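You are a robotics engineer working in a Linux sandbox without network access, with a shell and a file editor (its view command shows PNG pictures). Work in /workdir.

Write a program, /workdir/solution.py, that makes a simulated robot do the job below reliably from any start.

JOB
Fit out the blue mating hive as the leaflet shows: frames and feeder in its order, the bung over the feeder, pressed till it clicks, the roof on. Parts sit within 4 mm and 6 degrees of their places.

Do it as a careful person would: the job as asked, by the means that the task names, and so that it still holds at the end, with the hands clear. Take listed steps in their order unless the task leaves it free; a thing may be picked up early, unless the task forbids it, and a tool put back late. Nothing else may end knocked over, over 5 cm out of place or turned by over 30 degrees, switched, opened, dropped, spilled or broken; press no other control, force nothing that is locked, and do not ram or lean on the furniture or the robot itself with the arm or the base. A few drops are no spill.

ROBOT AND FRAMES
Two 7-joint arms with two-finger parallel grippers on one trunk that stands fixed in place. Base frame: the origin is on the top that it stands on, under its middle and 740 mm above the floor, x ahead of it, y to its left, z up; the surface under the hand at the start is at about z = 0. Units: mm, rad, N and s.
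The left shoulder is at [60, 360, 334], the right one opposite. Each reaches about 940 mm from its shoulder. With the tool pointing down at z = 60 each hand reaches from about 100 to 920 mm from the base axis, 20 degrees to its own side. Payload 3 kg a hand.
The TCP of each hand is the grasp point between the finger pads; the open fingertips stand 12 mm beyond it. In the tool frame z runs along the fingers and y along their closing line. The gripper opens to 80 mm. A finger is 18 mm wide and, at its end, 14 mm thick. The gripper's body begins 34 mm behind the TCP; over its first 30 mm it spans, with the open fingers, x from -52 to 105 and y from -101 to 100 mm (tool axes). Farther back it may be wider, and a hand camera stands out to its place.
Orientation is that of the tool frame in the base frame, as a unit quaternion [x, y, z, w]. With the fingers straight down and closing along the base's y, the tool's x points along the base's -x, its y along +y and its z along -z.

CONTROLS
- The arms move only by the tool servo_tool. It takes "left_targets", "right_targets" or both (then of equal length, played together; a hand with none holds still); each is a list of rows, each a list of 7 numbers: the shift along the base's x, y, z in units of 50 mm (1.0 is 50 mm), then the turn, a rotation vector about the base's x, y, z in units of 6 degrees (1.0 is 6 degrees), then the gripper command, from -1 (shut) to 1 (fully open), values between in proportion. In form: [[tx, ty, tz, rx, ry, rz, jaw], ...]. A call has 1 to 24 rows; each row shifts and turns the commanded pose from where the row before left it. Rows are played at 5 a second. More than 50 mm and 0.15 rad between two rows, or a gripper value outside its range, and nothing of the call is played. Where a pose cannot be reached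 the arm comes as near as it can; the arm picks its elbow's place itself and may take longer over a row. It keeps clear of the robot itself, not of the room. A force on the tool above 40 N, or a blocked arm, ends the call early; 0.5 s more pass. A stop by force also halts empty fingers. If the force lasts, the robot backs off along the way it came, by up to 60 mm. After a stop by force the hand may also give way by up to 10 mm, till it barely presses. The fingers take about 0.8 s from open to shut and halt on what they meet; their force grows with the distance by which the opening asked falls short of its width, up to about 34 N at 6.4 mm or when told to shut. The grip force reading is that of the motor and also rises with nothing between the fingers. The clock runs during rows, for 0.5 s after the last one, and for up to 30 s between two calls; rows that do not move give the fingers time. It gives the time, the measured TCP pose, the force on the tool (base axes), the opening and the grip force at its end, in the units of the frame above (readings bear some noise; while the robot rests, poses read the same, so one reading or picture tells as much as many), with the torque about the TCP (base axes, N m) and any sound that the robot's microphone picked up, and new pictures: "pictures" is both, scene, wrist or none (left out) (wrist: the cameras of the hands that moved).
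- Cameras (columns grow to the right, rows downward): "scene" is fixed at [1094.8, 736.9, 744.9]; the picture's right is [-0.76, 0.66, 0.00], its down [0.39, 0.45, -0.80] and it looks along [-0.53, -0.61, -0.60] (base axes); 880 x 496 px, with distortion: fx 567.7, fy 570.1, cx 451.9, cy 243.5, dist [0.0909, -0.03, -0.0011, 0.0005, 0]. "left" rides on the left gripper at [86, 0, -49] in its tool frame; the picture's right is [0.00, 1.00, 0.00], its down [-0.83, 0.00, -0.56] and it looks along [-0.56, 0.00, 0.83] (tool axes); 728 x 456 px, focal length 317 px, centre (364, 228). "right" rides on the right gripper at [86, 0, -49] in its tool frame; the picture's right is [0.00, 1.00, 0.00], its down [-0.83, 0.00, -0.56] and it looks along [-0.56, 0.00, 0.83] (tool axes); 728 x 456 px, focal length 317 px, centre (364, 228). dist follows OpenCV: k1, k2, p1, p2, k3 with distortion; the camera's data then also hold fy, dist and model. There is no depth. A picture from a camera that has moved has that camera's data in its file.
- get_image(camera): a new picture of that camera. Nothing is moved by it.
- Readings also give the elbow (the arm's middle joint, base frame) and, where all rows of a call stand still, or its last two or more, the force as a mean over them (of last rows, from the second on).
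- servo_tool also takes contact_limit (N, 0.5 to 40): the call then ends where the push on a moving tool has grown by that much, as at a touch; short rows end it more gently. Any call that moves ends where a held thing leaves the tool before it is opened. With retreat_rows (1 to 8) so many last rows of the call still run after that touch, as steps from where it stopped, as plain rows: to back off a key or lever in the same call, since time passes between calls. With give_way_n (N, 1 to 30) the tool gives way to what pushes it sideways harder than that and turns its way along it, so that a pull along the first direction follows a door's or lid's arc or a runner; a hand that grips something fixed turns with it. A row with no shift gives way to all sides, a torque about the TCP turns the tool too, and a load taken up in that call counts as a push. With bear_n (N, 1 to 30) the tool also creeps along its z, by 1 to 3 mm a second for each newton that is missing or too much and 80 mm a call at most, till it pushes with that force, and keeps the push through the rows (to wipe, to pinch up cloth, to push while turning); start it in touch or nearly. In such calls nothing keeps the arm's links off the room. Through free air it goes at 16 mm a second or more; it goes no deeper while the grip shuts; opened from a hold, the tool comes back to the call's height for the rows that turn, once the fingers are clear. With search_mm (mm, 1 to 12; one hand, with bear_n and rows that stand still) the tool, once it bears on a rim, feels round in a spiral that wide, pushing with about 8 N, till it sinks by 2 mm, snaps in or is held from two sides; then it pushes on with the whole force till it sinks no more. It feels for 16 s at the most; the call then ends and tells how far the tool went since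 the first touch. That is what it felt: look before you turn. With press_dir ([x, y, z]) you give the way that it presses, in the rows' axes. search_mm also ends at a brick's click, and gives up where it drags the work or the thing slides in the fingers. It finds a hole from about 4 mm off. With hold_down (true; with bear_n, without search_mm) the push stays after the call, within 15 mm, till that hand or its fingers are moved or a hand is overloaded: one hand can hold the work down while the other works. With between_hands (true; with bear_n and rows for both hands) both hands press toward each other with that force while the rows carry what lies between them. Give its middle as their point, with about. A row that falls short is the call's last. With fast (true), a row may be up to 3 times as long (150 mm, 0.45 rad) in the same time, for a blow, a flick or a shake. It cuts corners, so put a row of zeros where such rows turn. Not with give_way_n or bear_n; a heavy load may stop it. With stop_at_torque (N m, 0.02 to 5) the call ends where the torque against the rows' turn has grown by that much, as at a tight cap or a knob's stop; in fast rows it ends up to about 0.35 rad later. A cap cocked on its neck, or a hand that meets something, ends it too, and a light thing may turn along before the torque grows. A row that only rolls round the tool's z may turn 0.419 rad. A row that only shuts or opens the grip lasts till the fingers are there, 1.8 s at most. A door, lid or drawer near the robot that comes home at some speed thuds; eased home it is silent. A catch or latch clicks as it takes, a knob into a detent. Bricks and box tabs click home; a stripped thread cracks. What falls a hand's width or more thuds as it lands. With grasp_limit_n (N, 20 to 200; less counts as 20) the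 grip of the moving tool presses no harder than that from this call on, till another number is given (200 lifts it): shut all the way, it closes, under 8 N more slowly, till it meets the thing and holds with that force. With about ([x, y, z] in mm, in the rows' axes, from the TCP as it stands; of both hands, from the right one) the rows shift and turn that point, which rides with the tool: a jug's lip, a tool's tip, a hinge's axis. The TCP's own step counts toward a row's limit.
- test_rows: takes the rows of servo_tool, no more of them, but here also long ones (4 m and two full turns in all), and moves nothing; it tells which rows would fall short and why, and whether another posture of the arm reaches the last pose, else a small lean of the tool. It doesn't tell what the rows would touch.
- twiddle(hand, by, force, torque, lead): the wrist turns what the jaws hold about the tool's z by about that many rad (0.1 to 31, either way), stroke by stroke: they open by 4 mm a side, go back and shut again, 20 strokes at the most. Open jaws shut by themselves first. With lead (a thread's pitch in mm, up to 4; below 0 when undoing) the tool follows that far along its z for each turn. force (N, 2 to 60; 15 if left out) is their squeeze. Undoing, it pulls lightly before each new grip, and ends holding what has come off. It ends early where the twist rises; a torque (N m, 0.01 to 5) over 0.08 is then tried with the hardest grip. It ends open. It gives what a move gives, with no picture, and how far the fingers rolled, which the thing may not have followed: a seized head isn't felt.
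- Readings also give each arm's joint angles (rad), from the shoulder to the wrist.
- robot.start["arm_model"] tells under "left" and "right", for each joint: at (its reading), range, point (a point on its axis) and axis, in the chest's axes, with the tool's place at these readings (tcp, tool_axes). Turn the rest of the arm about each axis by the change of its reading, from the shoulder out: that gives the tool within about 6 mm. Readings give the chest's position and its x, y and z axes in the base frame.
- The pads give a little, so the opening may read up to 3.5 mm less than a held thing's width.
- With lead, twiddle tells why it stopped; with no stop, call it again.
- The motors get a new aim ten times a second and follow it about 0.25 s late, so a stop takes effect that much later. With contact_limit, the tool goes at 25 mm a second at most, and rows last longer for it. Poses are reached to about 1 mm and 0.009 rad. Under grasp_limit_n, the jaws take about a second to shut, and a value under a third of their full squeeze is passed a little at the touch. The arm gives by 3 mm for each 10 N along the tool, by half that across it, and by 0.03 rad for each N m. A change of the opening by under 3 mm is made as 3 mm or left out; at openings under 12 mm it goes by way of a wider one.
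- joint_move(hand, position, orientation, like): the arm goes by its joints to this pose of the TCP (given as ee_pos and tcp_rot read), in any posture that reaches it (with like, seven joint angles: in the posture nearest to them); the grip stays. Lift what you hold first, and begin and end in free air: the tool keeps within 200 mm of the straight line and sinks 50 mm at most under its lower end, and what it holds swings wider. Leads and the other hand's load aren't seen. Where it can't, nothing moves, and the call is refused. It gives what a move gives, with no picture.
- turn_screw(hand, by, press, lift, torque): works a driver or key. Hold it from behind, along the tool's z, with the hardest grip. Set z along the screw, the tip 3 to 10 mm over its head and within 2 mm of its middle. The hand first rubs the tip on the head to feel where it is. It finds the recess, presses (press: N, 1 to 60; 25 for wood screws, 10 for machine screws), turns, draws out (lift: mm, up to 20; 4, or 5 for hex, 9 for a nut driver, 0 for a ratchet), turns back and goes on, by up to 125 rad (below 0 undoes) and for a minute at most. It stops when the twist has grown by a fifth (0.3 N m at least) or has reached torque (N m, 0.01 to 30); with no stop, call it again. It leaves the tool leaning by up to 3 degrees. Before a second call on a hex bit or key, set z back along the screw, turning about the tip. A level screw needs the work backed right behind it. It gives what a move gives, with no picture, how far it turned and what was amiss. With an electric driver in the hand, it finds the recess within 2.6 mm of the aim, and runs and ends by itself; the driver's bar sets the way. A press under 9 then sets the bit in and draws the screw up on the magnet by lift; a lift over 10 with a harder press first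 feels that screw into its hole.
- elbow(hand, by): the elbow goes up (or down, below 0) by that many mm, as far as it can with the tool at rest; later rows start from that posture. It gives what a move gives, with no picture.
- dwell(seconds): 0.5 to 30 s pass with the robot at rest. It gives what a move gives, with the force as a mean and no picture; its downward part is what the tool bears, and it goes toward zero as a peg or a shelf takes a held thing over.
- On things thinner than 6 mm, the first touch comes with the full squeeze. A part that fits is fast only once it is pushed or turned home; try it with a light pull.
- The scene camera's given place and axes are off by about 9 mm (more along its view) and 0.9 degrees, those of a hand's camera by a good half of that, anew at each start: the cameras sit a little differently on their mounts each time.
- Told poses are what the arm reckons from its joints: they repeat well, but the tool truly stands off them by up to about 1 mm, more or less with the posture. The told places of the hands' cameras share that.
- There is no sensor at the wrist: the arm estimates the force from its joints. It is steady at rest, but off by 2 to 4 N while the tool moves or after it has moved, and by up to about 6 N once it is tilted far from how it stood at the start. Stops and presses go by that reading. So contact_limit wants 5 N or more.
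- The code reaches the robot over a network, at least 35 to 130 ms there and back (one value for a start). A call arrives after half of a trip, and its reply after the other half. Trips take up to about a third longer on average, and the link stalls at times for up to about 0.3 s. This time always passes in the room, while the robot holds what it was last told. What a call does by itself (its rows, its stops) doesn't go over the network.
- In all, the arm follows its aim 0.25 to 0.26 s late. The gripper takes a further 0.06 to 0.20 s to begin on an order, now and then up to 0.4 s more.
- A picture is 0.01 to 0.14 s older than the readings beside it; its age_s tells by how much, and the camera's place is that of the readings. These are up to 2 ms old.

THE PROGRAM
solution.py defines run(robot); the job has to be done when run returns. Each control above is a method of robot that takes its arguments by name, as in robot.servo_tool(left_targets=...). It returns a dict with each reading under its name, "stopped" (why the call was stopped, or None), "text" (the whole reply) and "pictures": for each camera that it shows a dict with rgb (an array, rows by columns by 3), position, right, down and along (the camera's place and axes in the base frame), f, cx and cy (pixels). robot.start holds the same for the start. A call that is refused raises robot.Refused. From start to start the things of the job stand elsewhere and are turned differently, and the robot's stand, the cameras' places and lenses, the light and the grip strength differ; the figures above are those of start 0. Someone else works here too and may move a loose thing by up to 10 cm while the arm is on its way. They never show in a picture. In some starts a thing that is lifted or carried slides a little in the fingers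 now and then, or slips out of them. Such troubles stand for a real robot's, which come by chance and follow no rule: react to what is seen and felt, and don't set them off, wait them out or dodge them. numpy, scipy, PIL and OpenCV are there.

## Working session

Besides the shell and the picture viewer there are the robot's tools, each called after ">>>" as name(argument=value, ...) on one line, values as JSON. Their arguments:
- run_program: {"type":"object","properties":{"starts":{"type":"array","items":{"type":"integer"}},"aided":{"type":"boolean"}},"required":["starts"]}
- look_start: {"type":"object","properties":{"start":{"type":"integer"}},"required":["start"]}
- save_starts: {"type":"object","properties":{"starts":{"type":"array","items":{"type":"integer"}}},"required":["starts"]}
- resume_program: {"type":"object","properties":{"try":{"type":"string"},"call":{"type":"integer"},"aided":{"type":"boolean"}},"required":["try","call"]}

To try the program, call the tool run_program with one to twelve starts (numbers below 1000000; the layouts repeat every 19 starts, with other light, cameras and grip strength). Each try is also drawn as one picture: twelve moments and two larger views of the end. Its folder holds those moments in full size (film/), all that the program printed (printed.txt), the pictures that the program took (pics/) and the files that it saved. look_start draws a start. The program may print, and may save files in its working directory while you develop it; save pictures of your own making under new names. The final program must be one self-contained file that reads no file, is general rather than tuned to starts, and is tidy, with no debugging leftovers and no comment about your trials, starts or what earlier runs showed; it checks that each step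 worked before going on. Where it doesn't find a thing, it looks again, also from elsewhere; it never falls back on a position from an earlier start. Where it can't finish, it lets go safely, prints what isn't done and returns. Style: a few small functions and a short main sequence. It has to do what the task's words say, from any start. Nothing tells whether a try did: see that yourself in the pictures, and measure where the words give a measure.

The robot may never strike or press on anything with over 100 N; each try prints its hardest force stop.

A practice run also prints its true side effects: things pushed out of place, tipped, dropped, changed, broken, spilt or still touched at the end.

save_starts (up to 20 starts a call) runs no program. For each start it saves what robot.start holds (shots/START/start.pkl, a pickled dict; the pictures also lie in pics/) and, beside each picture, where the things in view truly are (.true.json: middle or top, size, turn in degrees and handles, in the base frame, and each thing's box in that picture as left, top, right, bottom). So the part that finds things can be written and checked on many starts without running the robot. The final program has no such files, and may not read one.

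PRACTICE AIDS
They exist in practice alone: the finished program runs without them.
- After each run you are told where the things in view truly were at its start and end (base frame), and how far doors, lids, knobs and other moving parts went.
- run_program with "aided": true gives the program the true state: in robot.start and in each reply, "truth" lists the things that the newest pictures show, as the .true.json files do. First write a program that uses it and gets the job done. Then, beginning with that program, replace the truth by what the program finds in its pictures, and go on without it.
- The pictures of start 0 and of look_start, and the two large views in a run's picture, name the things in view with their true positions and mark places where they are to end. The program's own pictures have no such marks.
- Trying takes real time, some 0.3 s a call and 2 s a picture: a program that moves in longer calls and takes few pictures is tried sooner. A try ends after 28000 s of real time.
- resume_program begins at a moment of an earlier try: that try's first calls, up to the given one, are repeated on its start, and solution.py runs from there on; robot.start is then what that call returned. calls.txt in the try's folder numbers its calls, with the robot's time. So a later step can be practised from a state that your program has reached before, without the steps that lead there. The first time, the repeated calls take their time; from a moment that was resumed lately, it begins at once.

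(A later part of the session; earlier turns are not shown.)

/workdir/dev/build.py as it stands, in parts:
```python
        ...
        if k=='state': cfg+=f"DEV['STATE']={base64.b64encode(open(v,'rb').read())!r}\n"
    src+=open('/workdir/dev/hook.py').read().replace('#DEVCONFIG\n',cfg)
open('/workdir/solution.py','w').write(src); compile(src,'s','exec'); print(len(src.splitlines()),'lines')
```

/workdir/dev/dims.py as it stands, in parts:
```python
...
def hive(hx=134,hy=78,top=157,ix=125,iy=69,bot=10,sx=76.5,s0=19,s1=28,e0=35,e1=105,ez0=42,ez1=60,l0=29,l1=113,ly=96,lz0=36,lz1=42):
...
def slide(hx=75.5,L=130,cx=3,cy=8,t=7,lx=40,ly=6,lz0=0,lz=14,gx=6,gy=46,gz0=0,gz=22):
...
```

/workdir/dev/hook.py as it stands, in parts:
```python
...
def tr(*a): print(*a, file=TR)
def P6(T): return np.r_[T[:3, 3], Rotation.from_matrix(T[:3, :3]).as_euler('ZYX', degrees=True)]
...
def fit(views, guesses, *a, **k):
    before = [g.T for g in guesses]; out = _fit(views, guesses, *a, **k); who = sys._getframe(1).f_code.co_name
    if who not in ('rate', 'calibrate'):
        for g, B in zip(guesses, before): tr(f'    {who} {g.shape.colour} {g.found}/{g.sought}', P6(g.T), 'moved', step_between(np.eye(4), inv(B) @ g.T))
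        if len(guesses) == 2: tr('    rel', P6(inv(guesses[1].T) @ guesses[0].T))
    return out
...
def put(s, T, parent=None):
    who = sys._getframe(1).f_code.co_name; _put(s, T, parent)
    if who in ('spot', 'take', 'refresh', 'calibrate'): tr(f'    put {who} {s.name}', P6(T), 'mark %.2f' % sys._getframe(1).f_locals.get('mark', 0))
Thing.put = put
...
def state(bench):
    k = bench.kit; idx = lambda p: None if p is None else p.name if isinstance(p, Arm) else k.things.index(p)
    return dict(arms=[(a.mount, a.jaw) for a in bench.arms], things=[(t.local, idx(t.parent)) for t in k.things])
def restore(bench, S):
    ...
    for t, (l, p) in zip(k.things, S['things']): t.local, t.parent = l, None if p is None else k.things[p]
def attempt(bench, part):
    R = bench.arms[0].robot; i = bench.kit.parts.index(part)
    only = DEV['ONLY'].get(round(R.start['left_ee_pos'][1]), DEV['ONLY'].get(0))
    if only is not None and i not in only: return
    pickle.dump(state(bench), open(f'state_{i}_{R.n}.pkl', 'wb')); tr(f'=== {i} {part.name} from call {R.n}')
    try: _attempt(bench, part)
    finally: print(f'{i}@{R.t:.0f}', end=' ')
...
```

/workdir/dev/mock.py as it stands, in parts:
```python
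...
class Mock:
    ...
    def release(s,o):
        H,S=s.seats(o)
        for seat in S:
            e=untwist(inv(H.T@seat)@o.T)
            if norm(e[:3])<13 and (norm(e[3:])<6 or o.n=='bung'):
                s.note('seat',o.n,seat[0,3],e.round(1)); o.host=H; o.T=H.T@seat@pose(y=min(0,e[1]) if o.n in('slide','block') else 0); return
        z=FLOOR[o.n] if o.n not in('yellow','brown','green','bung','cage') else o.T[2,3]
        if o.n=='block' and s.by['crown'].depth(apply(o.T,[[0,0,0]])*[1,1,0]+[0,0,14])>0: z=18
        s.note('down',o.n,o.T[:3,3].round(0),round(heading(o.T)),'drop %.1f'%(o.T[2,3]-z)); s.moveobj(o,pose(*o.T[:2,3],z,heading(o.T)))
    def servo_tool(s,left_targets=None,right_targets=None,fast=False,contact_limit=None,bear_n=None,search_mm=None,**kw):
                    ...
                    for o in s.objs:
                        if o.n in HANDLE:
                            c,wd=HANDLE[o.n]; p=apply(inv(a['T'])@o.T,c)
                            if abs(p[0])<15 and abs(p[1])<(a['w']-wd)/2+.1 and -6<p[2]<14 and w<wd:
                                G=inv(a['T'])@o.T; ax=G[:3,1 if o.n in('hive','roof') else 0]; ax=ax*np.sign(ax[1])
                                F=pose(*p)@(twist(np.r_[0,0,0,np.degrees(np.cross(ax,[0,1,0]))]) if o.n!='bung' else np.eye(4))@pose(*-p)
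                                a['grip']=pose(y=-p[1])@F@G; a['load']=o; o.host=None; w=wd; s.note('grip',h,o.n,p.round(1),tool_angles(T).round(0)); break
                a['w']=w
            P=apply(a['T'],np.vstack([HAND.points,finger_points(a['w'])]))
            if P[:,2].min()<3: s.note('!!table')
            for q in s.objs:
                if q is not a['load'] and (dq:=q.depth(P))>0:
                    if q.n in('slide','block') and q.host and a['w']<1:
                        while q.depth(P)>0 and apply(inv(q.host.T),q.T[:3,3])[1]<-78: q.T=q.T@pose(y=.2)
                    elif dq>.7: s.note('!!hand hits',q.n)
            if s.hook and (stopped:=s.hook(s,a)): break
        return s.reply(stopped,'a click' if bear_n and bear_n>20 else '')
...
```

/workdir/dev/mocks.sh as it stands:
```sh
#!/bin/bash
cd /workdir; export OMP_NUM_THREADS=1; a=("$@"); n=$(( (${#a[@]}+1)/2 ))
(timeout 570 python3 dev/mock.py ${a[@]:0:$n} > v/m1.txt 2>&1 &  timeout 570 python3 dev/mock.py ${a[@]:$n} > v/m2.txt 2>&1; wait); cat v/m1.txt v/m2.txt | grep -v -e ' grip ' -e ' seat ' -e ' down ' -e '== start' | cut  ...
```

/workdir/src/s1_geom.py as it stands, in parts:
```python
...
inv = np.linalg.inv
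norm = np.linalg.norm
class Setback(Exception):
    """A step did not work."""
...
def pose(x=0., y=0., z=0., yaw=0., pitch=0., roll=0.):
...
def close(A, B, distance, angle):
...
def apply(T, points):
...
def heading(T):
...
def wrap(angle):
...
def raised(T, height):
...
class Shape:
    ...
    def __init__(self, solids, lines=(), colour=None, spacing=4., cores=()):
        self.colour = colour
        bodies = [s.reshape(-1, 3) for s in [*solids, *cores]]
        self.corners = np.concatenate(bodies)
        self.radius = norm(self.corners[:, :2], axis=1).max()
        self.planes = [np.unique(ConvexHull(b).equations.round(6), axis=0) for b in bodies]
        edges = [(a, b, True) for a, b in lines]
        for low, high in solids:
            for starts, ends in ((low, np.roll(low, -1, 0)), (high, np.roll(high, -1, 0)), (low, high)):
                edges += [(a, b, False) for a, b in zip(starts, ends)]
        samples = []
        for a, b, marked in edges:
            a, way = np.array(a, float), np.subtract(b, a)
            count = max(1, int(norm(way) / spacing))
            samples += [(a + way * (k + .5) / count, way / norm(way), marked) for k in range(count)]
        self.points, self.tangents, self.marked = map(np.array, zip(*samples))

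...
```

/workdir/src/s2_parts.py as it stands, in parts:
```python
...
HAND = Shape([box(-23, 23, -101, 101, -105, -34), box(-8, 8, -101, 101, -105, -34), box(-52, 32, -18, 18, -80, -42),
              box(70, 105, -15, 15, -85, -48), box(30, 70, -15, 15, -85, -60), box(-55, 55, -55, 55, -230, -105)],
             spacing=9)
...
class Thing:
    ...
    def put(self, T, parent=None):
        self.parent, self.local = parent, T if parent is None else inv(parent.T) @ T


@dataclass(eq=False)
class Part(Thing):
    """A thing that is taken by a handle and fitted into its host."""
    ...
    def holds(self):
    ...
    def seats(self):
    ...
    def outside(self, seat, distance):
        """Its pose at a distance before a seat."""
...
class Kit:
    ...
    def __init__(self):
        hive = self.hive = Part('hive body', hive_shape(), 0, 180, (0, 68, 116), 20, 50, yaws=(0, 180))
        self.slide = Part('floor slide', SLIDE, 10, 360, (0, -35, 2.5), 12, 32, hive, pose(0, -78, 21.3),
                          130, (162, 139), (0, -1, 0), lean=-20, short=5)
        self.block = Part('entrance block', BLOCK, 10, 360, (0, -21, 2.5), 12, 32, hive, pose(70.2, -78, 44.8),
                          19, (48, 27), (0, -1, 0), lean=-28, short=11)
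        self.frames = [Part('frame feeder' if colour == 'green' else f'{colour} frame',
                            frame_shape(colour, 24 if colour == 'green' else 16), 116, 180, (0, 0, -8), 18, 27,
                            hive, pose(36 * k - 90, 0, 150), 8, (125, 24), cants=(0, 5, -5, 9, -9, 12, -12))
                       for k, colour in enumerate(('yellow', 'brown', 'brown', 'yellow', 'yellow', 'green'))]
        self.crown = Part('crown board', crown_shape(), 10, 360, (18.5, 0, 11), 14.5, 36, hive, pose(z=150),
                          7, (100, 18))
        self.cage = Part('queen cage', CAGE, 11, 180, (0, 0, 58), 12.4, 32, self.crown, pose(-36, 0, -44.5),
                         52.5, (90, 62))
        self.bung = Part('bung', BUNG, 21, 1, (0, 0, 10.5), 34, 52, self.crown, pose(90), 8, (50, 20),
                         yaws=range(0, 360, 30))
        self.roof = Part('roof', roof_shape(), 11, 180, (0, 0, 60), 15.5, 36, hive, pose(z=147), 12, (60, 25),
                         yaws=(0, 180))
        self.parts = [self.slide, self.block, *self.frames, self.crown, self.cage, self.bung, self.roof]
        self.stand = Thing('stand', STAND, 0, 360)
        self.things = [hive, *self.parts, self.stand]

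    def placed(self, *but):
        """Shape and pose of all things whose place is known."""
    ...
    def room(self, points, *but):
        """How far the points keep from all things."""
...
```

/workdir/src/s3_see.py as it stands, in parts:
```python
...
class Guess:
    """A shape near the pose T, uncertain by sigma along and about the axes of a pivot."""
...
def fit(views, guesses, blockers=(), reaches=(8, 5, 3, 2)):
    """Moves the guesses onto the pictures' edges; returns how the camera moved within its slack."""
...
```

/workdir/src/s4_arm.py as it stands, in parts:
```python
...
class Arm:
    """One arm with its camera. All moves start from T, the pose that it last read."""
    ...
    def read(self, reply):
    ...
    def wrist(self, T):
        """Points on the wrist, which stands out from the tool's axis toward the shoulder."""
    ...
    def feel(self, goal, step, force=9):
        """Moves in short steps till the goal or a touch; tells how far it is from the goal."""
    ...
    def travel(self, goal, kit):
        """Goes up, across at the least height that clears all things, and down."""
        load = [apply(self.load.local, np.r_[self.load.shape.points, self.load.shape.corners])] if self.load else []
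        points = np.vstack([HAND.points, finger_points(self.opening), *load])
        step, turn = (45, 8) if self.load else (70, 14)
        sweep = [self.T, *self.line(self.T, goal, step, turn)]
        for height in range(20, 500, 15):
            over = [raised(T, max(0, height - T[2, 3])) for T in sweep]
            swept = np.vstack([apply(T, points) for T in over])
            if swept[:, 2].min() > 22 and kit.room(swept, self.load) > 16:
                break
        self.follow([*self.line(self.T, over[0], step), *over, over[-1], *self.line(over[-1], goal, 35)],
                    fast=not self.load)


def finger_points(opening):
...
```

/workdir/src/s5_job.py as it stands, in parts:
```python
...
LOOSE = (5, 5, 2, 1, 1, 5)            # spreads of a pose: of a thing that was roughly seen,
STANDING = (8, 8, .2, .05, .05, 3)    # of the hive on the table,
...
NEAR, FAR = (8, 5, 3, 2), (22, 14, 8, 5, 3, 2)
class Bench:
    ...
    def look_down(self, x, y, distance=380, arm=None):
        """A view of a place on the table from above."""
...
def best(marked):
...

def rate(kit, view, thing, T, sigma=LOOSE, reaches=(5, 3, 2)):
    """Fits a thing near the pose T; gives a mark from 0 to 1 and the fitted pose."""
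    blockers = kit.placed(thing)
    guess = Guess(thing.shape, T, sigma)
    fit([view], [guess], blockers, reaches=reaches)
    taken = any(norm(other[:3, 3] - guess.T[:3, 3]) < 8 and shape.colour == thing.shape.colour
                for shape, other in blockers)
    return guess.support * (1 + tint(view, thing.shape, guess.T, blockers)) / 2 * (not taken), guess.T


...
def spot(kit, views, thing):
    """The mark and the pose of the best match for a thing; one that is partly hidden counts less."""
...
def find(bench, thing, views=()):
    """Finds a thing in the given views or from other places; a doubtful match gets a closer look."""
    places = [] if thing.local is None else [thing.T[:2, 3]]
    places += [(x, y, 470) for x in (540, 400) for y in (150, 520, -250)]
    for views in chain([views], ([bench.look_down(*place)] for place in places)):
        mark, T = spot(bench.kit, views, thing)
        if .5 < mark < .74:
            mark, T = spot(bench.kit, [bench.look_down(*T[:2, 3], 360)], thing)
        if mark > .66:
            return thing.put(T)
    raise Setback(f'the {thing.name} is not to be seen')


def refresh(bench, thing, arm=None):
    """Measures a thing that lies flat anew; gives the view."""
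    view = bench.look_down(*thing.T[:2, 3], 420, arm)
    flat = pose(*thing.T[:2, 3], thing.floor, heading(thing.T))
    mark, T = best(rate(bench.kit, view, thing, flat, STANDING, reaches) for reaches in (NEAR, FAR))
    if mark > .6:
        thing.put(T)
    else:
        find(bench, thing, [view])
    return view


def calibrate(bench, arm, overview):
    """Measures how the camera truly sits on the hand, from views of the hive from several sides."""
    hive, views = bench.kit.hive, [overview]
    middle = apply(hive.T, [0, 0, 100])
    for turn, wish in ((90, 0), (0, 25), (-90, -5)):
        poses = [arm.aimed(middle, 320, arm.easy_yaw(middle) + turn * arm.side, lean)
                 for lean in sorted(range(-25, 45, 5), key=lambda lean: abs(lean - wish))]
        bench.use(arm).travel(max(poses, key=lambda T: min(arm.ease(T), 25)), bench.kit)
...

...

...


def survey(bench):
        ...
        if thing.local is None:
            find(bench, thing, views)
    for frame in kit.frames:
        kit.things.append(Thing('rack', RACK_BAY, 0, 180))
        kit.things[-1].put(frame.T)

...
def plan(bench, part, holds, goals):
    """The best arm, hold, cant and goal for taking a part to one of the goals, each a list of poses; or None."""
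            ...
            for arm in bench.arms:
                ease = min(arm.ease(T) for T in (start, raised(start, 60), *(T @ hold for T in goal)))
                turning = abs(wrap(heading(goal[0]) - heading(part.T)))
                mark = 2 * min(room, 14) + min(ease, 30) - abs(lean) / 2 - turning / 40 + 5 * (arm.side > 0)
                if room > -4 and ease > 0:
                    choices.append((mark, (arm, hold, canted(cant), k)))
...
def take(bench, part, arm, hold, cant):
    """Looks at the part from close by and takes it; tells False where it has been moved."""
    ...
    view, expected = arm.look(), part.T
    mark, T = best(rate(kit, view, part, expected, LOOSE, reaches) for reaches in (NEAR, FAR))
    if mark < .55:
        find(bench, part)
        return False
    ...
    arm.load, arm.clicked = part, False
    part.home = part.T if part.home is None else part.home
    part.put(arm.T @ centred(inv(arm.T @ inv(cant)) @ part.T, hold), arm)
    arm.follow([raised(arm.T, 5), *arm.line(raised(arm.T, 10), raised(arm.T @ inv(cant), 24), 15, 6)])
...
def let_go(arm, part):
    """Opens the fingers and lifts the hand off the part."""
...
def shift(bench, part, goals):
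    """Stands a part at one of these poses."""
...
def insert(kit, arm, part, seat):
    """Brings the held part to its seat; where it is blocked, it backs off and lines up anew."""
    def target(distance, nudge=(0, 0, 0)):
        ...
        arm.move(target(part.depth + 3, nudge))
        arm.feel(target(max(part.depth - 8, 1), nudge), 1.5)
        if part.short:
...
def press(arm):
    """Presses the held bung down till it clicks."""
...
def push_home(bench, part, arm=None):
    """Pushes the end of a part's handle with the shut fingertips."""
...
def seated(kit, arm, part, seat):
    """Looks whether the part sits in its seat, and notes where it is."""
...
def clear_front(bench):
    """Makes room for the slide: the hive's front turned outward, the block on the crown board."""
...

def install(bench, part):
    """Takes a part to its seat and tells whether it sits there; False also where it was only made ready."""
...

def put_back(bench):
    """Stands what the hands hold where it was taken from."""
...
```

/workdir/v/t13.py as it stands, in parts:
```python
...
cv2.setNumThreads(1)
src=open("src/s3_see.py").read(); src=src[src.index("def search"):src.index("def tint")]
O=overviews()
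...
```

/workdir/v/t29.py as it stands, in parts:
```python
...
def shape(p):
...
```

View /workdir/v/a.png

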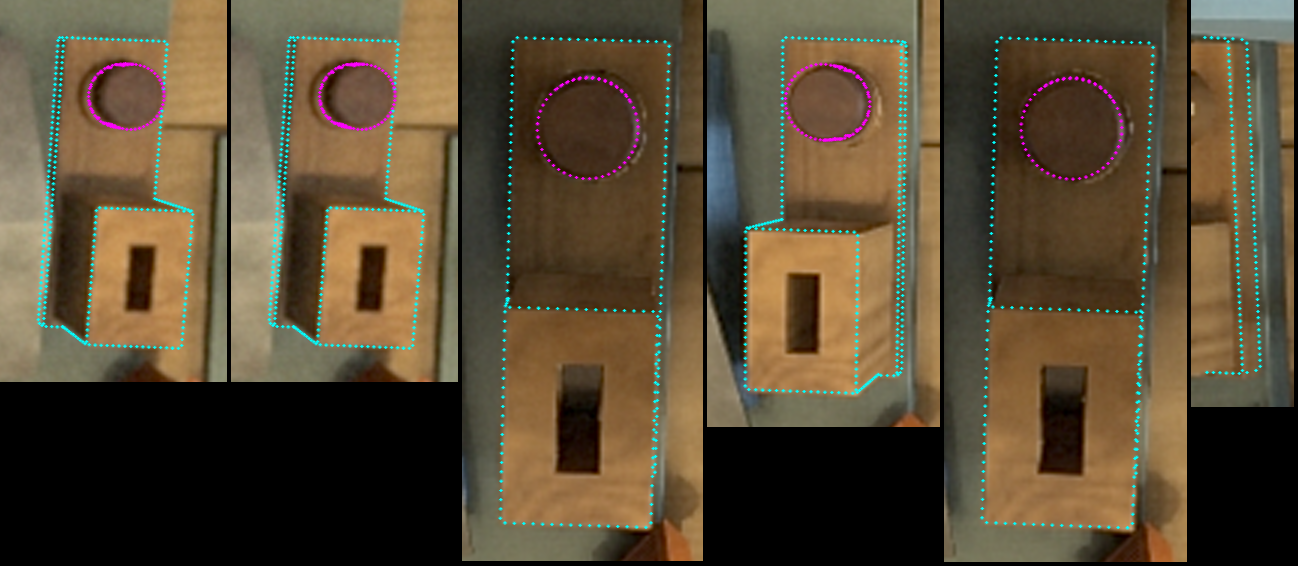

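```bash
cd /workdir; export OMP_NUM_THREADS=1; cat > dev/ed.py <<'E'
class Ed:
    def __init__(s,p): s.p='/workdir/'+p; s.s=open(s.p).read()
    def rep(s,a,b):
        assert s.s.count(a)==1,(s.s.count(a),a); s.s=s.s.replace(a,b); return s.save()
    def between(s,a,b,new):
        i=s.s.index(a); j=s.s.index(b,i) if b else len(s.s); s.s=s.s[:i]+new+s.s[j:]; return s.save()
    def save(s): open(s.p,'w').write(s.s); return s
G,P,S,A,J=[Ed('src/'+f) for f in ('s1_geom.py','s2_parts.py','s3_see.py','s4_arm.py','s5_job.py')]
E
python3 - <<'E'
exec(open('dev/ed.py').read())
P.rep("lean=-20, short=5)","lean=-20, short=13)").rep("lean=-28, short=11)","lean=-28, short=13)")
A.rep("swept = np.vstack([apply(T, points) for T in over])","swept = np.vstack([np.r_[apply(T, points), self.wrist(T)] for T in over])")
J.rep('''        if .5 < mark < .74:
            mark, T = spot(bench.kit, [bench.look_down(*T[:2, 3], 360)], thing)
''','''        if .45 < mark < .74:
            before, (mark, T) = T, spot(bench.kit, [bench.look_down(*T[:2, 3], 360)], thing)
            mark += .12 * (mark > 0 and close(before, T, 5, 360))
''')
J.between("def refresh","def calibrate",'''def measure(kit, view, thing, starts, sigma=LOOSE):
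    """Fits a thing that is expected near one of these poses; gives the share of its edges found and the pose."""
    fits, shifts = [], [(0, 0, NEAR), (0, 0, FAR), (7, 0, NEAR), (-7, 0, NEAR), (0, 7, NEAR), (0, -7, NEAR)]
    for (x, y, reaches), T in product(shifts, starts):
        guess = Guess(thing.shape, pose(x, y) @ T, sigma)
        fit([view], [guess], kit.placed(thing), reaches)
        fits.append((guess.support, guess.T))
        if guess.support > .85:
            break
    return best(fits)


def refresh(bench, thing, arm=None):
    """Measures a thing that lies flat anew."""
    view = bench.look_down(*thing.T[:2, 3], 420, arm)
    support, T = measure(bench.kit, view, thing, [thing.flat()], STANDING)
    if support > .65:
        thing.put(T)
    else:
        find(bench, thing, [view])


''')
P.rep('''        self.parent, self.local = parent, T if parent is None else inv(parent.T) @ T
''','''        self.parent, self.local = parent, T if parent is None else inv(parent.T) @ T

    def flat(self):
        return pose(*self.T[:2, 3], self.floor, heading(self.T))
''')
J.rep('''    mark, T = best(rate(kit, view, part, expected, LOOSE, reaches) for reaches in (NEAR, FAR))
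    if mark < .55:
''','''    support, T = measure(kit, view, part, [expected, part.flat()])
    if support < .5:
''')
J.between("def rate(","    blockers = kit.placed(thing)",'''def rate(kit, view, thing, T):
    """Fits a thing near the pose T; gives a mark from 0 to 1 and the fitted pose."""
''')
J.rep('''    guess = Guess(thing.shape, T, sigma)
    fit([view], [guess], blockers, reaches=reaches)
    taken''','''    guess = Guess(thing.shape, T, LOOSE)
    fit([view], [guess], blockers, (5, 3, 2))
    taken''')
J.rep('''                ease = min(arm.ease(T) for T in (start, raised(start, 60), *(T @ hold for T in goal)))
''','''                poses = start, raised(start, 60), *(T @ hold for T in goal)
                ease = min(min(arm.ease(T), 2 * bench.kit.room(arm.wrist(T), part) - 12) for T in poses)
''')
J.rep("arm.feel(target(max(part.depth - 8, 1), nudge), 1.5)","arm.feel(target(max(part.depth - 8, part.short, 1), nudge), 1.5)")
J.between("def install","def put_back",'''def plan_fitting(bench, part):
    goals = [[part.outside(seat, d) for d in (part.stops[0], part.short)] for seat in part.seats()]
    return plan(bench, part, [(90, part.lean)] if part.short else part.holds(), goals)


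def make_ready(bench, part):
    """Lays a part down before the hive, turned so that it can be taken with the hold that fits it in."""
    kit, now, places = bench.kit, part.T, []
    middle = part.shape.corners[:, 1].min() + np.ptp(part.shape.corners[:, 1]) / 2
    for turn in range(-90, 91, 15):
        part.put(kit.hive.T @ pose(part.seat[0, 3], -195, part.floor, turn) @ pose(y=-middle))
        if kit.room(apply(part.T, part.shape.points), part) > 5 and plan_fitting(bench, part):
            places.append(part.T)
    part.put(now)
    shift(bench, part, places)


def install(bench, part):
    """Takes a part to its seat and tells whether it sits there; False also where it was only made ready."""
    kit = bench.kit
    if part.short:
        distance = part.distance(part.seat)
        if distance < part.depth - 3 and close(part.T, part.outside(part.seat, distance), 5, 8):
            return push_home(bench, part)
    if part is kit.slide:
        clear_front(bench)
    choice = plan_fitting(bench, part)
    if not choice and part.short:
        return make_ready(bench, part)
    if not choice:
        raise Setback(f'the {part.name} cannot be taken')
    arm, hold, cant, k = choice
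    seat = part.seats()[k]
    if part is kit.roof:
        refresh(bench, kit.hive, arm)
    if not take(bench, part, arm, hold, cant):
        return False
    insert(kit, arm, part, seat)
    if part.short:
        return push_home(bench, part, arm)
    if part is kit.bung:
        press(arm)
    let_go(arm, part)
    return seated(kit, arm, part, seat)


''')
H=Ed('dev/hook.py')
H.rep("if who not in ('rate', 'calibrate'):","if who not in ('rate', 'trial', 'measure'):")
H.rep("if who in ('spot', 'take', 'refresh', 'calibrate'): tr(f'    put {who} {s.name}', P6(T), 'mark %.2f' % sys._getframe(1).f_locals.get('mark', 0))",
"L = sys._getframe(1).f_locals\n    if who in ('find', 'take', 'refresh', 'calibrate') and parent is None: tr(f'    put {who} {s.name}', P6(T), 'mark %.2f' % L.get('mark', L.get('support', 0)))")
M=Ed('dev/mock.py')
M.rep("P=apply(a['T'],np.vstack([HAND.points,finger_points(a['w'])]))","P=np.vstack([apply(a['T'],np.vstack([HAND.points,finger_points(a['w'])])),Arm.wrist(type('A',(),dict(shoulder=sh)),a['T'])])")
E
dev/mocks.sh 0 1 2 3 4 5 6 7 8 9 10 11 12 13 14 15 16 17 18; grep -h -e ' down ' -e '== ' v/m1.txt v/m2.txt | sed 's/MOCK t=[0-9]* down//; s/drop.*//' | tr -d '\n' | sed 's/== /\n/g; s/  */ /g'
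```

```text
Stopped, as the entrance block would not go into its place. Not fitted: entrance block, yellow frame, brown frame, brown frame, ye
END 0 sim 172 calls 81 pics 25 real 20 seated 1 warn 0
Stopped, as the entrance block would not go into its place. Not fitted: entrance block, yellow frame, brown frame, brown frame, ye
END 1 sim 173 calls 87 pics 26 real 20 seated 1 warn 0
Stopped, as the entrance block would not go into its place. Not fitted: entrance block, yellow frame, brown frame, brown frame, ye
END 2 sim 182 calls 89 pics 26 real 21 seated 1 warn 0
END 3 sim 358 calls 176 pics 62 real 43 seated 12 warn 0
END 4 sim 361 calls 177 pics 62 real 42 seated 12 warn 0
Stopped, as the entrance block would not go into its place. Not fitted: entrance block, yellow frame, brown frame, brown frame, ye
END 5 sim 210 calls 101 pics 30 real 24 seated 1 warn 0
END 6 sim 365 calls 177 pics 62 real 41 seated 12 warn 0
Stopped, as the entrance block would not go into its place. Not fitted: entrance block, yellow frame, brown frame, brown frame, ye
END 7 sim 153 calls 78 pics 25 real 19 seated 1 warn 0
Stopped, as the entrance block would not go into its place. Not fitted: entrance block, yellow frame, brown frame, brown frame, ye
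END 8 sim 186 calls 91 pics 26 real 23 seated 1 warn 0
END 9 sim 354 calls 176 pics 62 real 37 seated 12 warn 0
END 10 sim 362 calls 178 pics 62 real 40 seated 12 warn 0
END 11 sim 372 calls 180 pics 63 real 42 seated 12 warn 0
Stopped, as the entrance block would not go into its place. Not fitted: entrance block, yellow frame, brown frame, brown frame, ye
END 12 sim 177 calls 88 pics 27 real 23 seated 1 warn 0
Stopped, as the entrance block would not go into its place. Not fitted: entrance block, yellow frame, brown frame, brown frame, ye
END 13 sim 186 calls 91 pics 26 real 22 seated 1 warn 0
Stopped, as the entrance block would not go into its place. Not fitted: entrance block, yellow frame, brown frame, brown frame, ye
END 14 sim 170 calls 87 pics 26 real 19 seated 1 warn 0
   MOCK t=16 !!arms near
END 15 sim 398 calls 191 pics 66 real 44 seated 12 warn 1
Stopped, as the entrance block would not go into its place. Not fitted: entrance block, yellow frame, brown frame, brown frame, ye
END 16 sim 191 calls 90 pics 26 real 22 seated 1 warn 0
END 17 sim 390 calls 183 pics 64 real 41 seated 12 warn 0
Stopped, as the entrance block would not go into its place. Not fitted: entrance block, yellow frame, brown frame, brown frame, ye
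END 18 sim 236 calls 107 pics 30 real 26 seated 1 warn 0

start 0 slide [606. 37. 9.] 165 block [492. 66. 45.] 90 
start 1 block [574. 599. 17.] 90 slide [619. 187. 9.] 77 block [472. 263. 45.] 92 
start 2 block [614. 207. 17.] 90 slide [ 613. -134. 9.] 15 block [498. -23. 45.] 90 
start 3 block [595. 497. 17.] 90 slide [587. 257. 9.] -180 
start 4 block [542. 654. 17.] 90 block [567. 299. 9.] 88 
start 5 hive [375. 251. -1.] 90 block [612. 435. 17.] 90 slide [610. 239. 9.] 75 block [466. 321. 44.] 90 
start 6 block [582. 500. 17.] 90 slide [638. 228. 9.] 73 
start 7 block [614. 464. 17.] 90 block [470. 290. 45.] 91 
start 8 block [538. 666. 17.] 90 slide [597. 247. 9.] 77 block [550. 326. 9.] 92 block [451. 323. 45.] 92 
start 9 block [599. 603. 17.] 90 slide [585. 268. 10.] 176 
start 10 block [594. 456. 17.] 90 slide [580. 188. 9.] -2 
start 11 block [549. 231. 17.] 90 slide [631. 4. 9.] 76 
start 12 block [624. 598. 17.] 90 slide [630. 216. 9.] 74 block [487. 299. 45.] 89 
start 13 block [549. 669. 17.] 90 slide [615. 226. 9.] 74 block [571. 308. 9.] 89 block [472. 310. 44.] 89 
start 14 block [590. 487. 17.] 90 slide [622. 231. 9.] 76 block [476. 309. 45.] 91 
start 15 hive [380. 264. -1.] 90 block [550. 551. 17.] 90 slide [616. 254. 9.] 75 
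start 16 block [590. 287. 17.] 90 slide [585. -44. 9.] 3 block [475. 63. 44.] 93 
start 17 block [619. 473. 17.] 90 slide [581. -53. 9.] 3 
start 18 hive [365. 272. -1.] 90 block [570. 663. 17.] 90 slide [559. 230. 9.] 0 block [555. 342. 9.] 90 block [456. 342. 45.] 90 
```

```bash
cd /workdir; export OMP_NUM_THREADS=1; python3 - <<'E'
exec(open('dev/ed.py').read())
J.between("def make_ready","def install",'''def make_ready(bench, part):
    """Lays a part on the slide's mat, turned so that it can be taken with the hold that fits it in."""
    kit, now, places = bench.kit, part.T, []
    x, y, _ = apply(kit.slide.home, kit.slide.shape.middle)
    for aside, turn in product((0, 45, 90), range(0, 181, 15)):
        part.put(pose(x, y + aside, part.floor, turn) @ pose(*-part.shape.middle[:2]))
        if kit.room(apply(part.T, part.shape.points), part) > 5 and plan_fitting(bench, part):
            places.append(part.T)
    part.put(now)
    shift(bench, part, places)


''')
G.rep("        self.radius = norm(","        self.middle = (self.corners.min(0) + self.corners.max(0)) / 2\n        self.radius = norm(") if "self.radius = norm(" in G.s else P.rep("        self.radius = norm(","        self.middle = (self.corners.min(0) + self.corners.max(0)) / 2\n        self.radius = norm(")
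J.rep("    part.home = part.T if part.home is None else part.home\n","    part.home = part.T if close(part.T, part.home, 12, 360) else part.home\n")
J.rep('''            find(bench, thing, views)
    for frame''','''            find(bench, thing, views)
    for part in (kit.hive, *kit.parts):
        part.home = part.T
    for frame''')
J.rep('''                turning = abs(wrap(heading(goal[0]) - heading(part.T)))
                mark = 2 * min(room, 14) + min(ease, 30) - abs(lean) / 2 - turning / 40 + 5 * (arm.side > 0)
''','''                way = abs(wrap(heading(goal[0]) - heading(part.T))) + norm((goal[0] - part.T)[:2, 3])
                mark = 2 * min(room, 14) + min(ease, 30) - abs(lean) / 2 - way / 30 + 5 * (arm.side > 0)
''')
M=Ed('dev/mock.py'); M.rep("norm(e[:3])<13","norm(e[:3])<17")
H=Ed('dev/hook.py')
H.rep("things=[(t.local, idx(t.parent)) for t in k.things])","things=[(t.local, idx(t.parent)) for t in k.things], homes=[getattr(t, 'home', None) for t in k.things])")
H.rep("def attempt(bench, part):\n","    for t, h in zip(k.things, S['homes']): t.home = h\ndef attempt(bench, part):\n")
E
dev/mocks.sh 0 1 2 3 4 5 6 7 8 9 10 11 12 13 14 15 16 17 18; grep -h -e ' down ' -e '== ' v/m1.txt v/m2.txt | sed 's/MOCK t=[0-9]* down//; s/drop.*//' | tr -d '\n' | sed 's/== /\n/g; s/  */ /g'
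```

```text
END 0 sim 381 calls 174 pics 61 real 38 seated 12 warn 0
END 1 sim 361 calls 177 pics 62 real 39 seated 12 warn 0
END 2 sim 372 calls 179 pics 62 real 40 seated 12 warn 0
END 3 sim 358 calls 176 pics 62 real 44 seated 12 warn 0
END 4 sim 339 calls 168 pics 61 real 40 seated 12 warn 0
END 5 sim 399 calls 191 pics 66 real 45 seated 12 warn 0
END 6 sim 363 calls 177 pics 62 real 41 seated 12 warn 0
END 7 sim 357 calls 179 pics 65 real 39 seated 12 warn 0
END 8 sim 355 calls 176 pics 62 real 46 seated 12 warn 0
END 9 sim 353 calls 176 pics 62 real 44 seated 12 warn 0
END 10 sim 360 calls 178 pics 62 real 42 seated 12 warn 0
END 11 sim 382 calls 182 pics 63 real 43 seated 12 warn 0
END 12 sim 358 calls 177 pics 63 real 42 seated 12 warn 0
END 13 sim 369 calls 179 pics 62 real 44 seated 12 warn 0
END 14 sim 358 calls 177 pics 62 real 40 seated 12 warn 0
   MOCK t=16 !!arms near
END 15 sim 401 calls 192 pics 66 real 45 seated 12 warn 1
END 16 sim 383 calls 181 pics 62 real 41 seated 12 warn 0
END 17 sim 389 calls 183 pics 64 real 43 seated 12 warn 0
END 18 sim 405 calls 192 pics 66 real 50 seated 12 warn 0

start 0 slide [613. -0. 9.] -180 
start 1 block [565. 439. 17.] 90 slide [621. 136. 9.] 45 
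start 2 block [614. 207. 17.] 90 slide [ 633. -181. 9.] 30 
start 3 block [595. 497. 17.] 90 slide [609. 179. 9.] 165 
start 4 block [550. 494. 17.] 90 
start 5 hive [375. 251. -1.] 90 block [612. 435. 17.] 90 slide [580. 171. 9.] 0 
start 6 block [582. 500. 17.] 90 slide [645. 113. 9.] 60 
start 7 block [614. 464. 17.] 90 
start 8 block [521. 507. 17.] 90 slide [602. 164. 9.] 45 
start 9 block [597. 443. 18.] 90 slide [609. 145. 9.] 165 
start 10 block [594. 456. 17.] 90 slide [613. 176. 9.] 0 
start 11 block [549. 231. 17.] 90 slide [636. -46. 9.] 30 
start 12 block [624. 438. 17.] 90 slide [637. 180. 9.] 60 
start 13 block [484. 523. 18.] 90 slide [589. 169. 9.] 0 
start 14 block [590. 487. 17.] 90 slide [610. 219. 9.] 0 
start 15 hive [380. 264. -1.] 90 block [550. 551. 17.] 90 slide [588. 175. 9.] 0 
start 16 block [590. 287. 17.] 90 slide [605. -82. 9.] 15 
start 17 block [585. 316. 17.] 90 slide [614. -53. 9.] 0 
start 18 hive [365. 272. -1.] 90 block [601. 506. 17.] 90 slide [617. 140. 9.] 0 
```

```bash
cd /workdir; python3 dev/build.py
```

```text
1175 lines
```

>>> run_program(starts=[19,20,21,22,23,26,31,34], aided=true)

```text
start 19: the program ran to its end; ended at 411 s after 241 calls; force stops 0; side effects: none; picture: runs/009_start19/film.png
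truly, at the start (base frame, mm): hive body middle [410.0, -4.0, 79.0], turned 90.0 degrees; floor slide middle [612.0, -42.0, 21.0], turned -97.0 degrees; entrance block middle [620.0, 115.0, 20.0], turned 1.0 degrees; yellow wax frame middle [431.0, 294.0, 69.0], turned 98.0 degrees; brown comb frame middle [441.0, 215.0, 69.0], turned 98.0 degrees; brown comb frame middle [420.0, 374.0, 69.0], turned 98.0 degrees; yellow wax frame middle [414.0, 413.0, 69.0], turned 98.0 degrees; yellow wax frame middle [436.0, 255.0, 69.0], turned 98.0 degrees; frame feeder middle [425.0, 334.0, 69.0], turned 98.0 degrees; crown board middle [601.0, 441.0, 24.0], turned 90.0 degrees; queen cage middle [628.0, -197.0, 46.0], turned -175.0 degrees; hive roof middle [536.0, -438.0, 49.0], turned -76.0 degrees; cork bung middle [488.0, -191.0, 32.0], turned 90.0 degrees; front hive board middle [600.0, 2.0, 5.0], turned 90.0 degrees; right hive board middle [517.0, 326.0, 54.0], turned 98.0 degrees; left hive board middle [529.0, -299.0, 33.0], turned 90.0 degrees
truly, at the end (base frame, mm): hive body middle [409.0, -4.0, 79.0], turned 91.0 degrees; floor slide middle [436.0, -3.0, 31.0], turned 91.0 degrees; entrance block middle [483.0, 67.0, 54.0], turned 91.0 degrees; crown board middle [401.0, -4.0, 164.0], turned 91.0 degrees; queen cage middle [402.0, -40.0, 142.0], turned -89.0 degrees; hive roof middle [400.0, -3.0, 184.0], turned -89.0 degrees; cork bung middle [400.0, 86.0, 162.0], turned 123.0 degrees; new carrot seed tin middle [230.0, 730.0, 141.0], turned 106.0 degrees; stone dish middle [420.0, 750.0, 146.0], turned 166.0 degrees; new spinach seed tin middle [230.0, 782.0, 141.0], turned 88.0 degrees
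0@120 1@153 2@181 3@204 4@225 5@246 6@268 7@289 8@312 9@341 10@375 11@408

start 20: the program ran to its end; ended at 429 s after 278 calls; force stops 0; side effects: none; picture: runs/009_start20/film.png
truly, at the start (base frame, mm): hive body middle [392.0, 190.0, 79.0], turned 92.0 degrees; floor slide middle [591.0, 166.0, 21.0], turned -6.0 degrees; entrance block middle [610.0, 309.0, 20.0], turned 84.0 degrees; yellow wax frame middle [389.0, 513.0, 69.0], turned 87.0 degrees; brown comb frame middle [385.0, 434.0, 69.0], turned 87.0 degrees; brown comb frame middle [393.0, 593.0, 69.0], turned 87.0 degrees; yellow wax frame middle [395.0, 633.0, 69.0], turned 87.0 degrees; yellow wax frame middle [387.0, 474.0, 69.0], turned 87.0 degrees; frame feeder middle [391.0, 553.0, 69.0], turned 87.0 degrees; crown board middle [570.0, 525.0, 24.0], turned 87.0 degrees; queen cage middle [632.0, -1.0, 46.0], turned -128.0 degrees; hive roof middle [571.0, -252.0, 49.0], turned 139.0 degrees; cork bung middle [473.0, -29.0, 32.0], turned 96.0 degrees; right hive board middle [480.0, 529.0, 54.0], turned 87.0 degrees; left hive board middle [524.0, -132.0, 33.0], turned 96.0 degrees; front hive board middle [595.0, 212.0, 5.0], turned 84.0 degrees
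truly, at the end (base frame, mm): hive body middle [390.0, 190.0, 79.0], turned 93.0 degrees; floor slide middle [417.0, 192.0, 31.0], turned 93.0 degrees; entrance block middle [462.0, 263.0, 54.0], turned 93.0 degrees; crown board middle [381.0, 189.0, 164.0], turned 93.0 degrees; queen cage middle [382.0, 152.0, 142.0], turned -87.0 degrees; hive roof middle [381.0, 190.0, 184.0], turned 93.0 degrees; cork bung middle [377.0, 279.0, 162.0], turned 68.0 degrees; right hive board middle [480.0, 529.0, 54.0], turned 87.0 degrees; new carrot seed tin middle [230.0, 930.0, 141.0], turned 106.0 degrees
Trying again, as the entrance block slipped out.
0@135 1@170 2@194 3@214 Trying again, as the brown frame slipped out.
4@252 5@271 6@295 7@318 8@343 9@366 10@393 11@425

start 21: the program ran to its end; ended at 430 s after 259 calls; force stops 0; side effects: none; picture: runs/009_start21/film.png
truly, at the start (base frame, mm): hive body middle [416.0, -93.0, 79.0], turned 90.0 degrees; floor slide middle [612.0, -145.0, 21.0], turned 2.0 degrees; entrance block middle [612.0, -1.0, 20.0], turned 92.0 degrees; yellow wax frame middle [394.0, 207.0, 69.0], turned 92.0 degrees; brown comb frame middle [397.0, 127.0, 69.0], turned 92.0 degrees; brown comb frame middle [392.0, 287.0, 69.0], turned 92.0 degrees; yellow wax frame middle [391.0, 327.0, 69.0], turned 92.0 degrees; yellow wax frame middle [395.0, 167.0, 69.0], turned 92.0 degrees; frame feeder middle [393.0, 247.0, 69.0], turned 92.0 degrees; crown board middle [602.0, 291.0, 24.0], turned 98.0 degrees; queen cage middle [649.0, -331.0, 46.0], turned 85.0 degrees; hive roof middle [494.0, -543.0, 49.0], turned 94.0 degrees; cork bung middle [486.0, -342.0, 32.0], turned 96.0 degrees; front hive board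 middle [611.0, -99.0, 5.0], turned 92.0 degrees; right hive board middle [484.0, 230.0, 54.0], turned 92.0 degrees; stone dish middle [420.0, 650.0, 146.0], turned 166.0 degrees
truly, at the end (base frame, mm): hive body middle [414.0, -93.0, 79.0], turned 91.0 degrees; floor slide middle [441.0, -92.0, 31.0], turned 91.0 degrees; entrance block middle [487.0, -21.0, 54.0], turned 91.0 degrees; brown comb frame middle [405.0, -147.0, 103.0], turned 91.0 degrees; frame feeder middle [403.0, -3.0, 103.0], turned 91.0 degrees; crown board middle [406.0, -93.0, 164.0], turned 91.0 degrees; hive roof middle [405.0, -94.0, 184.0], turned 91.0 degrees; cork bung middle [404.0, -3.0, 162.0], turned 119.0 degrees; new carrot seed tin middle [230.0, 630.0, 141.0], turned 106.0 degrees; stone dish middle [420.0, 650.0, 146.0], turned 166.0 degrees; new spinach seed tin middle [230.0, 682.0, 141.0], turned 88.0 degrees; new squash seed tin middle [230.0, 734.0, 141.0], turned 85.0 degrees; hive leaflet middle [235.0, -414.0, 133.0], turned 91.0 degrees
0@145 1@178 2@199 3@224 4@246 5@267 6@288 7@310 8@336 9@370 10@400 11@426

start 22: the program ran to its end; ended at 97 s after 47 calls; force stops 0; side effects: none; picture: runs/009_start22/film.png
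truly, at the start (base frame, mm): hive body middle [401.0, 215.0, 79.0], turned 90.0 degrees; floor slide middle [598.0, 139.0, 21.0], turned -175.0 degrees; entrance block middle [602.0, 287.0, 20.0], turned 90.0 degrees; yellow wax frame middle [404.0, 503.0, 69.0], turned 108.0 degrees; brown comb frame middle [429.0, 427.0, 69.0], turned 108.0 degrees; brown comb frame middle [379.0, 579.0, 69.0], turned 108.0 degrees; yellow wax frame middle [367.0, 617.0, 69.0], turned 108.0 degrees; yellow wax frame middle [417.0, 465.0, 69.0], turned 108.0 degrees; frame feeder middle [392.0, 541.0, 69.0], turned 108.0 degrees; crown board middle [569.0, 578.0, 24.0], turned 108.0 degrees; queen cage middle [621.0, -26.0, 46.0], turned 69.0 degrees; hive roof middle [527.0, -187.0, 49.0], turned -169.0 degrees; cork bung middle [458.0, -45.0, 32.0], turned 101.0 degrees; front hive board middle [597.0, 189.0, 5.0], turned 90.0 degrees; left hive board middle [519.0, -143.0, 33.0], turned 101.0 degrees; right hive board middle [483.0, 550.0, 54.0], turned 108.0 degrees
truly, at the end (base frame, mm): hive body middle [401.0, 215.0, 79.0], turned 90.0 degrees; floor slide middle [598.0, 139.0, 21.0], turned -175.0 degrees; entrance block middle [602.0, 287.0, 20.0], turned 90.0 degrees; yellow wax frame middle [404.0, 503.0, 69.0], turned 108.0 degrees; brown comb frame middle [429.0, 427.0, 69.0], turned 108.0 degrees; brown comb frame middle [379.0, 579.0, 69.0], turned 108.0 degrees; yellow wax frame middle [367.0, 617.0, 69.0], turned 108.0 degrees; yellow wax frame middle [417.0, 465.0, 69.0], turned 108.0 degrees; frame feeder middle [392.0, 541.0, 69.0], turned 108.0 degrees; crown board middle [569.0, 578.0, 24.0], turned 108.0 degrees; queen cage middle [621.0, -26.0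, 46.0], turned 69.0 degrees; hive roof middle [527.0, -187.0, 49.0], turned -169.0 degrees; cork bung middle [458.0, -45.0, 32.0], turned 101.0 degrees; right hive board middle [483.0, 550.0, 54.0], turned 108.0 degrees; new carrot seed tin middle [230.0, 930.0, 141.0], turned 106.0 degrees
Stopped, as the bung is not to be seen. Not fitted: floor slide, entrance block, yellow frame, brown frame, brown frame, yellow frame, yellow frame, frame feeder, crown board, queen cage, bung, roof

start 23: the program ran to its end; ended at 361 s after 234 calls; force stops 0; side effects: none; picture: runs/009_start23/film.png
truly, at the start (base frame, mm): hive body middle [383.0, 235.0, 79.0], turned 88.0 degrees; floor slide middle [639.0, 157.0, 21.0], turned 107.0 degrees; entrance block middle [606.0, 312.0, 20.0], turned 92.0 degrees; yellow wax frame middle [391.0, 500.0, 69.0], turned 91.0 degrees; brown comb frame middle [392.0, 420.0, 69.0], turned 91.0 degrees; brown comb frame middle [390.0, 580.0, 69.0], turned 91.0 degrees; yellow wax frame middle [389.0, 620.0, 69.0], turned 91.0 degrees; yellow wax frame middle [391.0, 460.0, 69.0], turned 91.0 degrees; frame feeder middle [390.0, 540.0, 69.0], turned 91.0 degrees; crown board middle [546.0, 569.0, 24.0], turned -87.0 degrees; queen cage middle [598.0, -153.0, 46.0], turned -56.0 degrees; hive roof middle [444.0, -260.0, 49.0], turned 94.0 degrees; cork bung middle [439.0, -51.0, 32.0], turned 94.0 degrees; right hive board middle [480.0, 522.0, 54.0], turned 91.0 degrees; left hive board middle [486.0, -156.0, 33.0], turned 94.0 degrees; hive leaflet middle [189.0, -78.0, 133.0], turned 88.0 degrees
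truly, at the end (base frame, mm): hive body middle [383.0, 235.0, 79.0], turned 88.0 degrees; floor slide middle [410.0, 234.0, 31.0], turned 88.0 degrees; entrance block middle [459.0, 303.0, 54.0], turned 88.0 degrees; hive roof middle [373.0, 235.0, 184.0], turned 88.0 degrees; right hive board middle [480.0, 522.0, 54.0], turned 91.0 degrees; new carrot seed tin middle [230.0, 930.0, 141.0], turned 106.0 degrees
0@102 1@126 2@149 3@169 4@189 5@210 6@230 7@249 8@275 9@301 10@331 11@358

start 26: the program ran to its end; ended at 113 s after 52 calls; force stops 0; side effects: none; picture: runs/009_start26/film.png
truly, at the start (base frame, mm): hive body middle [389.0, 218.0, 79.0], turned 91.0 degrees; floor slide middle [619.0, 130.0, 21.0], turned 96.0 degrees; entrance block middle [671.0, 277.0, 20.0], turned -124.0 degrees; yellow wax frame middle [425.0, 494.0, 69.0], turned 101.0 degrees; brown comb frame middle [440.0, 415.0, 69.0], turned 101.0 degrees; brown comb frame middle [410.0, 572.0, 69.0], turned 101.0 degrees; yellow wax frame middle [402.0, 612.0, 69.0], turned 101.0 degrees; yellow wax frame middle [432.0, 455.0, 69.0], turned 101.0 degrees; frame feeder middle [417.0, 533.0, 69.0], turned 101.0 degrees; crown board middle [598.0, 547.0, 24.0], turned 101.0 degrees; queen cage middle [638.0, -107.0, 46.0], turned -90.0 degrees; hive roof middle [519.0, -253.0, 49.0], turned -24.0 degrees; cork bung middle [487.0, -61.0, 32.0], turned 80.0 degrees; right hive board middle [509.0, 530.0, 54.0], turned 101.0 degrees; left hive board middle [508.0, -174.0, 33.0], turned 80.0 degrees; front hive board middle [599.0, 193.0, 5.0], turned 85.0 degrees
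truly, at the end (base frame, mm): hive body middle [389.0, 218.0, 79.0], turned 91.0 degrees; floor slide middle [619.0, 130.0, 21.0], turned 96.0 degrees; entrance block middle [671.0, 277.0, 20.0], turned -124.0 degrees; yellow wax frame middle [425.0, 494.0, 69.0], turned 101.0 degrees; brown comb frame middle [440.0, 415.0, 69.0], turned 101.0 degrees; brown comb frame middle [410.0, 572.0, 69.0], turned 101.0 degrees; yellow wax frame middle [402.0, 612.0, 69.0], turned 101.0 degrees; yellow wax frame middle [432.0, 455.0, 69.0], turned 101.0 degrees; frame feeder middle [417.0, 533.0, 69.0], turned 101.0 degrees; crown board middle [598.0, 547.0, 24.0], turned 101.0 degrees; queen cage middle [638.0, -107.0, 46.0], turned -90.0 degrees; hive roof middle [519.0, -253.0, 49.0], turned -24.0 degrees; cork bung middle [487.0, -61.0, 32.0], turned 80.0 degrees; new carrot seed tin middle [230.0, 930.0, 141.0], turned 106.0 degrees
Stopped, as the bung is not to be seen. Not fitted: floor slide, entrance block, yellow frame, brown frame, brown frame, yellow frame, yellow frame, frame feeder, crown board, queen cage, bung, roof

start 31: the program ran to its end; ended at 196 s after 117 calls; force stops 0; side effects: none; picture: runs/009_start31/film.png
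truly, at the start (base frame, mm): hive body middle [405.0, 231.0, 79.0], turned 89.0 degrees; floor slide middle [600.0, 156.0, 21.0], turned 0.0 degrees; entrance block middle [605.0, 300.0, 20.0], turned 90.0 degrees; yellow wax frame middle [444.0, 504.0, 69.0], turned 90.0 degrees; brown comb frame middle [444.0, 424.0, 69.0], turned 90.0 degrees; brown comb frame middle [444.0, 584.0, 69.0], turned 90.0 degrees; yellow wax frame middle [444.0, 624.0, 69.0], turned 90.0 degrees; yellow wax frame middle [444.0, 464.0, 69.0], turned 90.0 degrees; frame feeder middle [444.0, 544.0, 69.0], turned 90.0 degrees; crown board middle [624.0, 523.0, 24.0], turned 90.0 degrees; queen cage middle [662.0, 17.0, 46.0], turned -134.0 degrees; hive roof middle [567.0, -197.0, 49.0], turned 94.0 degrees; cork bung middle [496.0, -2.0, 32.0], turned 88.0 degrees; right hive board middle [534.0, 524.0, 54.0], turned 90.0 degrees; left hive board middle [532.0, -112.0, 33.0], turned 88.0 degrees; front hive board middle [600.0, 202.0, 5.0], turned 90.0 degrees
truly, at the end (base frame, mm): hive body middle [404.0, 231.0, 79.0], turned 89.0 degrees; floor slide middle [431.0, 230.0, 31.0], turned 89.0 degrees; entrance block middle [517.0, 296.0, 29.0], turned 89.0 degrees; yellow wax frame middle [444.0, 504.0, 69.0], turned 90.0 degrees; brown comb frame middle [444.0, 424.0, 69.0], turned 90.0 degrees; brown comb frame middle [444.0, 584.0, 69.0], turned 90.0 degrees; yellow wax frame middle [444.0, 624.0, 69.0], turned 90.0 degrees; yellow wax frame middle [444.0, 464.0, 69.0], turned 90.0 degrees; frame feeder middle [444.0, 544.0, 69.0], turned 90.0 degrees; crown board middle [624.0, 523.0, 24.0], turned 90.0 degrees; queen cage middle [662.0, 17.0, 46.0], turned -134.0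 degrees; hive roof middle [567.0, -197.0, 49.0], turned 94.0 degrees; cork bung middle [496.0, -2.0, 32.0], turned 88.0 degrees
0@128 1@191 Stopped, as the entrance block would not go into its place. Not fitted: entrance block, yellow frame, brown frame, brown frame, yellow frame, yellow frame, frame feeder, crown board, queen cage, bung, roof

start 34: the program ran to its end; ended at 287 s after 150 calls; force stops 0; side effects: none; picture: runs/009_start34/film.png
truly, at the start (base frame, mm): hive body middle [320.0, 279.0, 79.0], turned -18.0 degrees; floor slide middle [588.0, 172.0, 21.0], turned -1.0 degrees; entrance block middle [675.0, 328.0, 19.0], turned 7.0 degrees; yellow wax frame middle [387.0, 541.0, 69.0], turned 94.0 degrees; brown comb frame middle [393.0, 462.0, 69.0], turned 94.0 degrees; brown comb frame middle [381.0, 621.0, 69.0], turned 94.0 degrees; yellow wax frame middle [378.0, 661.0, 69.0], turned 94.0 degrees; yellow wax frame middle [390.0, 502.0, 69.0], turned 94.0 degrees; frame feeder middle [384.0, 581.0, 69.0], turned 94.0 degrees; crown board middle [544.0, 636.0, 24.0], turned 94.0 degrees; queen cage middle [651.0, -33.0, 46.0], turned 175.0 degrees; hive roof middle [525.0, -257.0, 49.0], turned -61.0 degrees; cork bung middle [499.0, -45.0, 32.0], turned 87.0 degrees; right hive board middle [475.0, 568.0, 54.0], turned 94.0 degrees; hive leaflet middle [217.0, -89.0, 133.0], turned 97.0 degrees; left hive board middle [533.0, -155.0, 33.0], turned 87.0 degrees
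truly, at the end (base frame, mm): hive body middle [384.0, 251.0, 79.0], turned 90.0 degrees; floor slide middle [411.0, 251.0, 31.0], turned 90.0 degrees; entrance block middle [568.0, 553.0, 20.0], turned 96.0 degrees; yellow wax frame middle [387.0, 541.0, 69.0], turned 94.0 degrees; brown comb frame middle [393.0, 462.0, 69.0], turned 94.0 degrees; brown comb frame middle [381.0, 621.0, 69.0], turned 94.0 degrees; yellow wax frame middle [378.0, 661.0, 69.0], turned 94.0 degrees; yellow wax frame middle [390.0, 502.0, 69.0], turned 94.0 degrees; frame feeder middle [384.0, 581.0, 69.0], turned 94.0 degrees; crown board middle [516.0, 708.0, 24.0], turned 96.0 degrees; queen cage middle [651.0, -33.0, 46.0], turned 175.0 degrees; hive roof middle [525.0, -257.0, 49.0], turned -61.0 degrees; cork bung middle [499.0, -45.0, 32.0], turned 87.0 degrees; right hive board middle [475.0, 568.0, 54.0], turned 94.0 degrees; new carrot seed tin middle [230.0, 930.0, 141.0], turned 106.0 degrees
Trying again, as the entrance block cannot be taken.
Trying again, as something is in the way of the entrance block.
0@251 Trying again, as the entrance block cannot be taken.
Trying again, as the entrance block cannot be taken.
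Trying again, as the entrance block cannot be taken.
Trying again, as the entrance block cannot be taken.
Trying again, as the entrance block cannot be taken.
1@284 Stopped, as the entrance block would not go into its place. Not fitted: entrance block, yellow frame, brown frame, brown frame, yellow frame, yellow frame, frame feeder, crown board, queen cage, bung, roof
```

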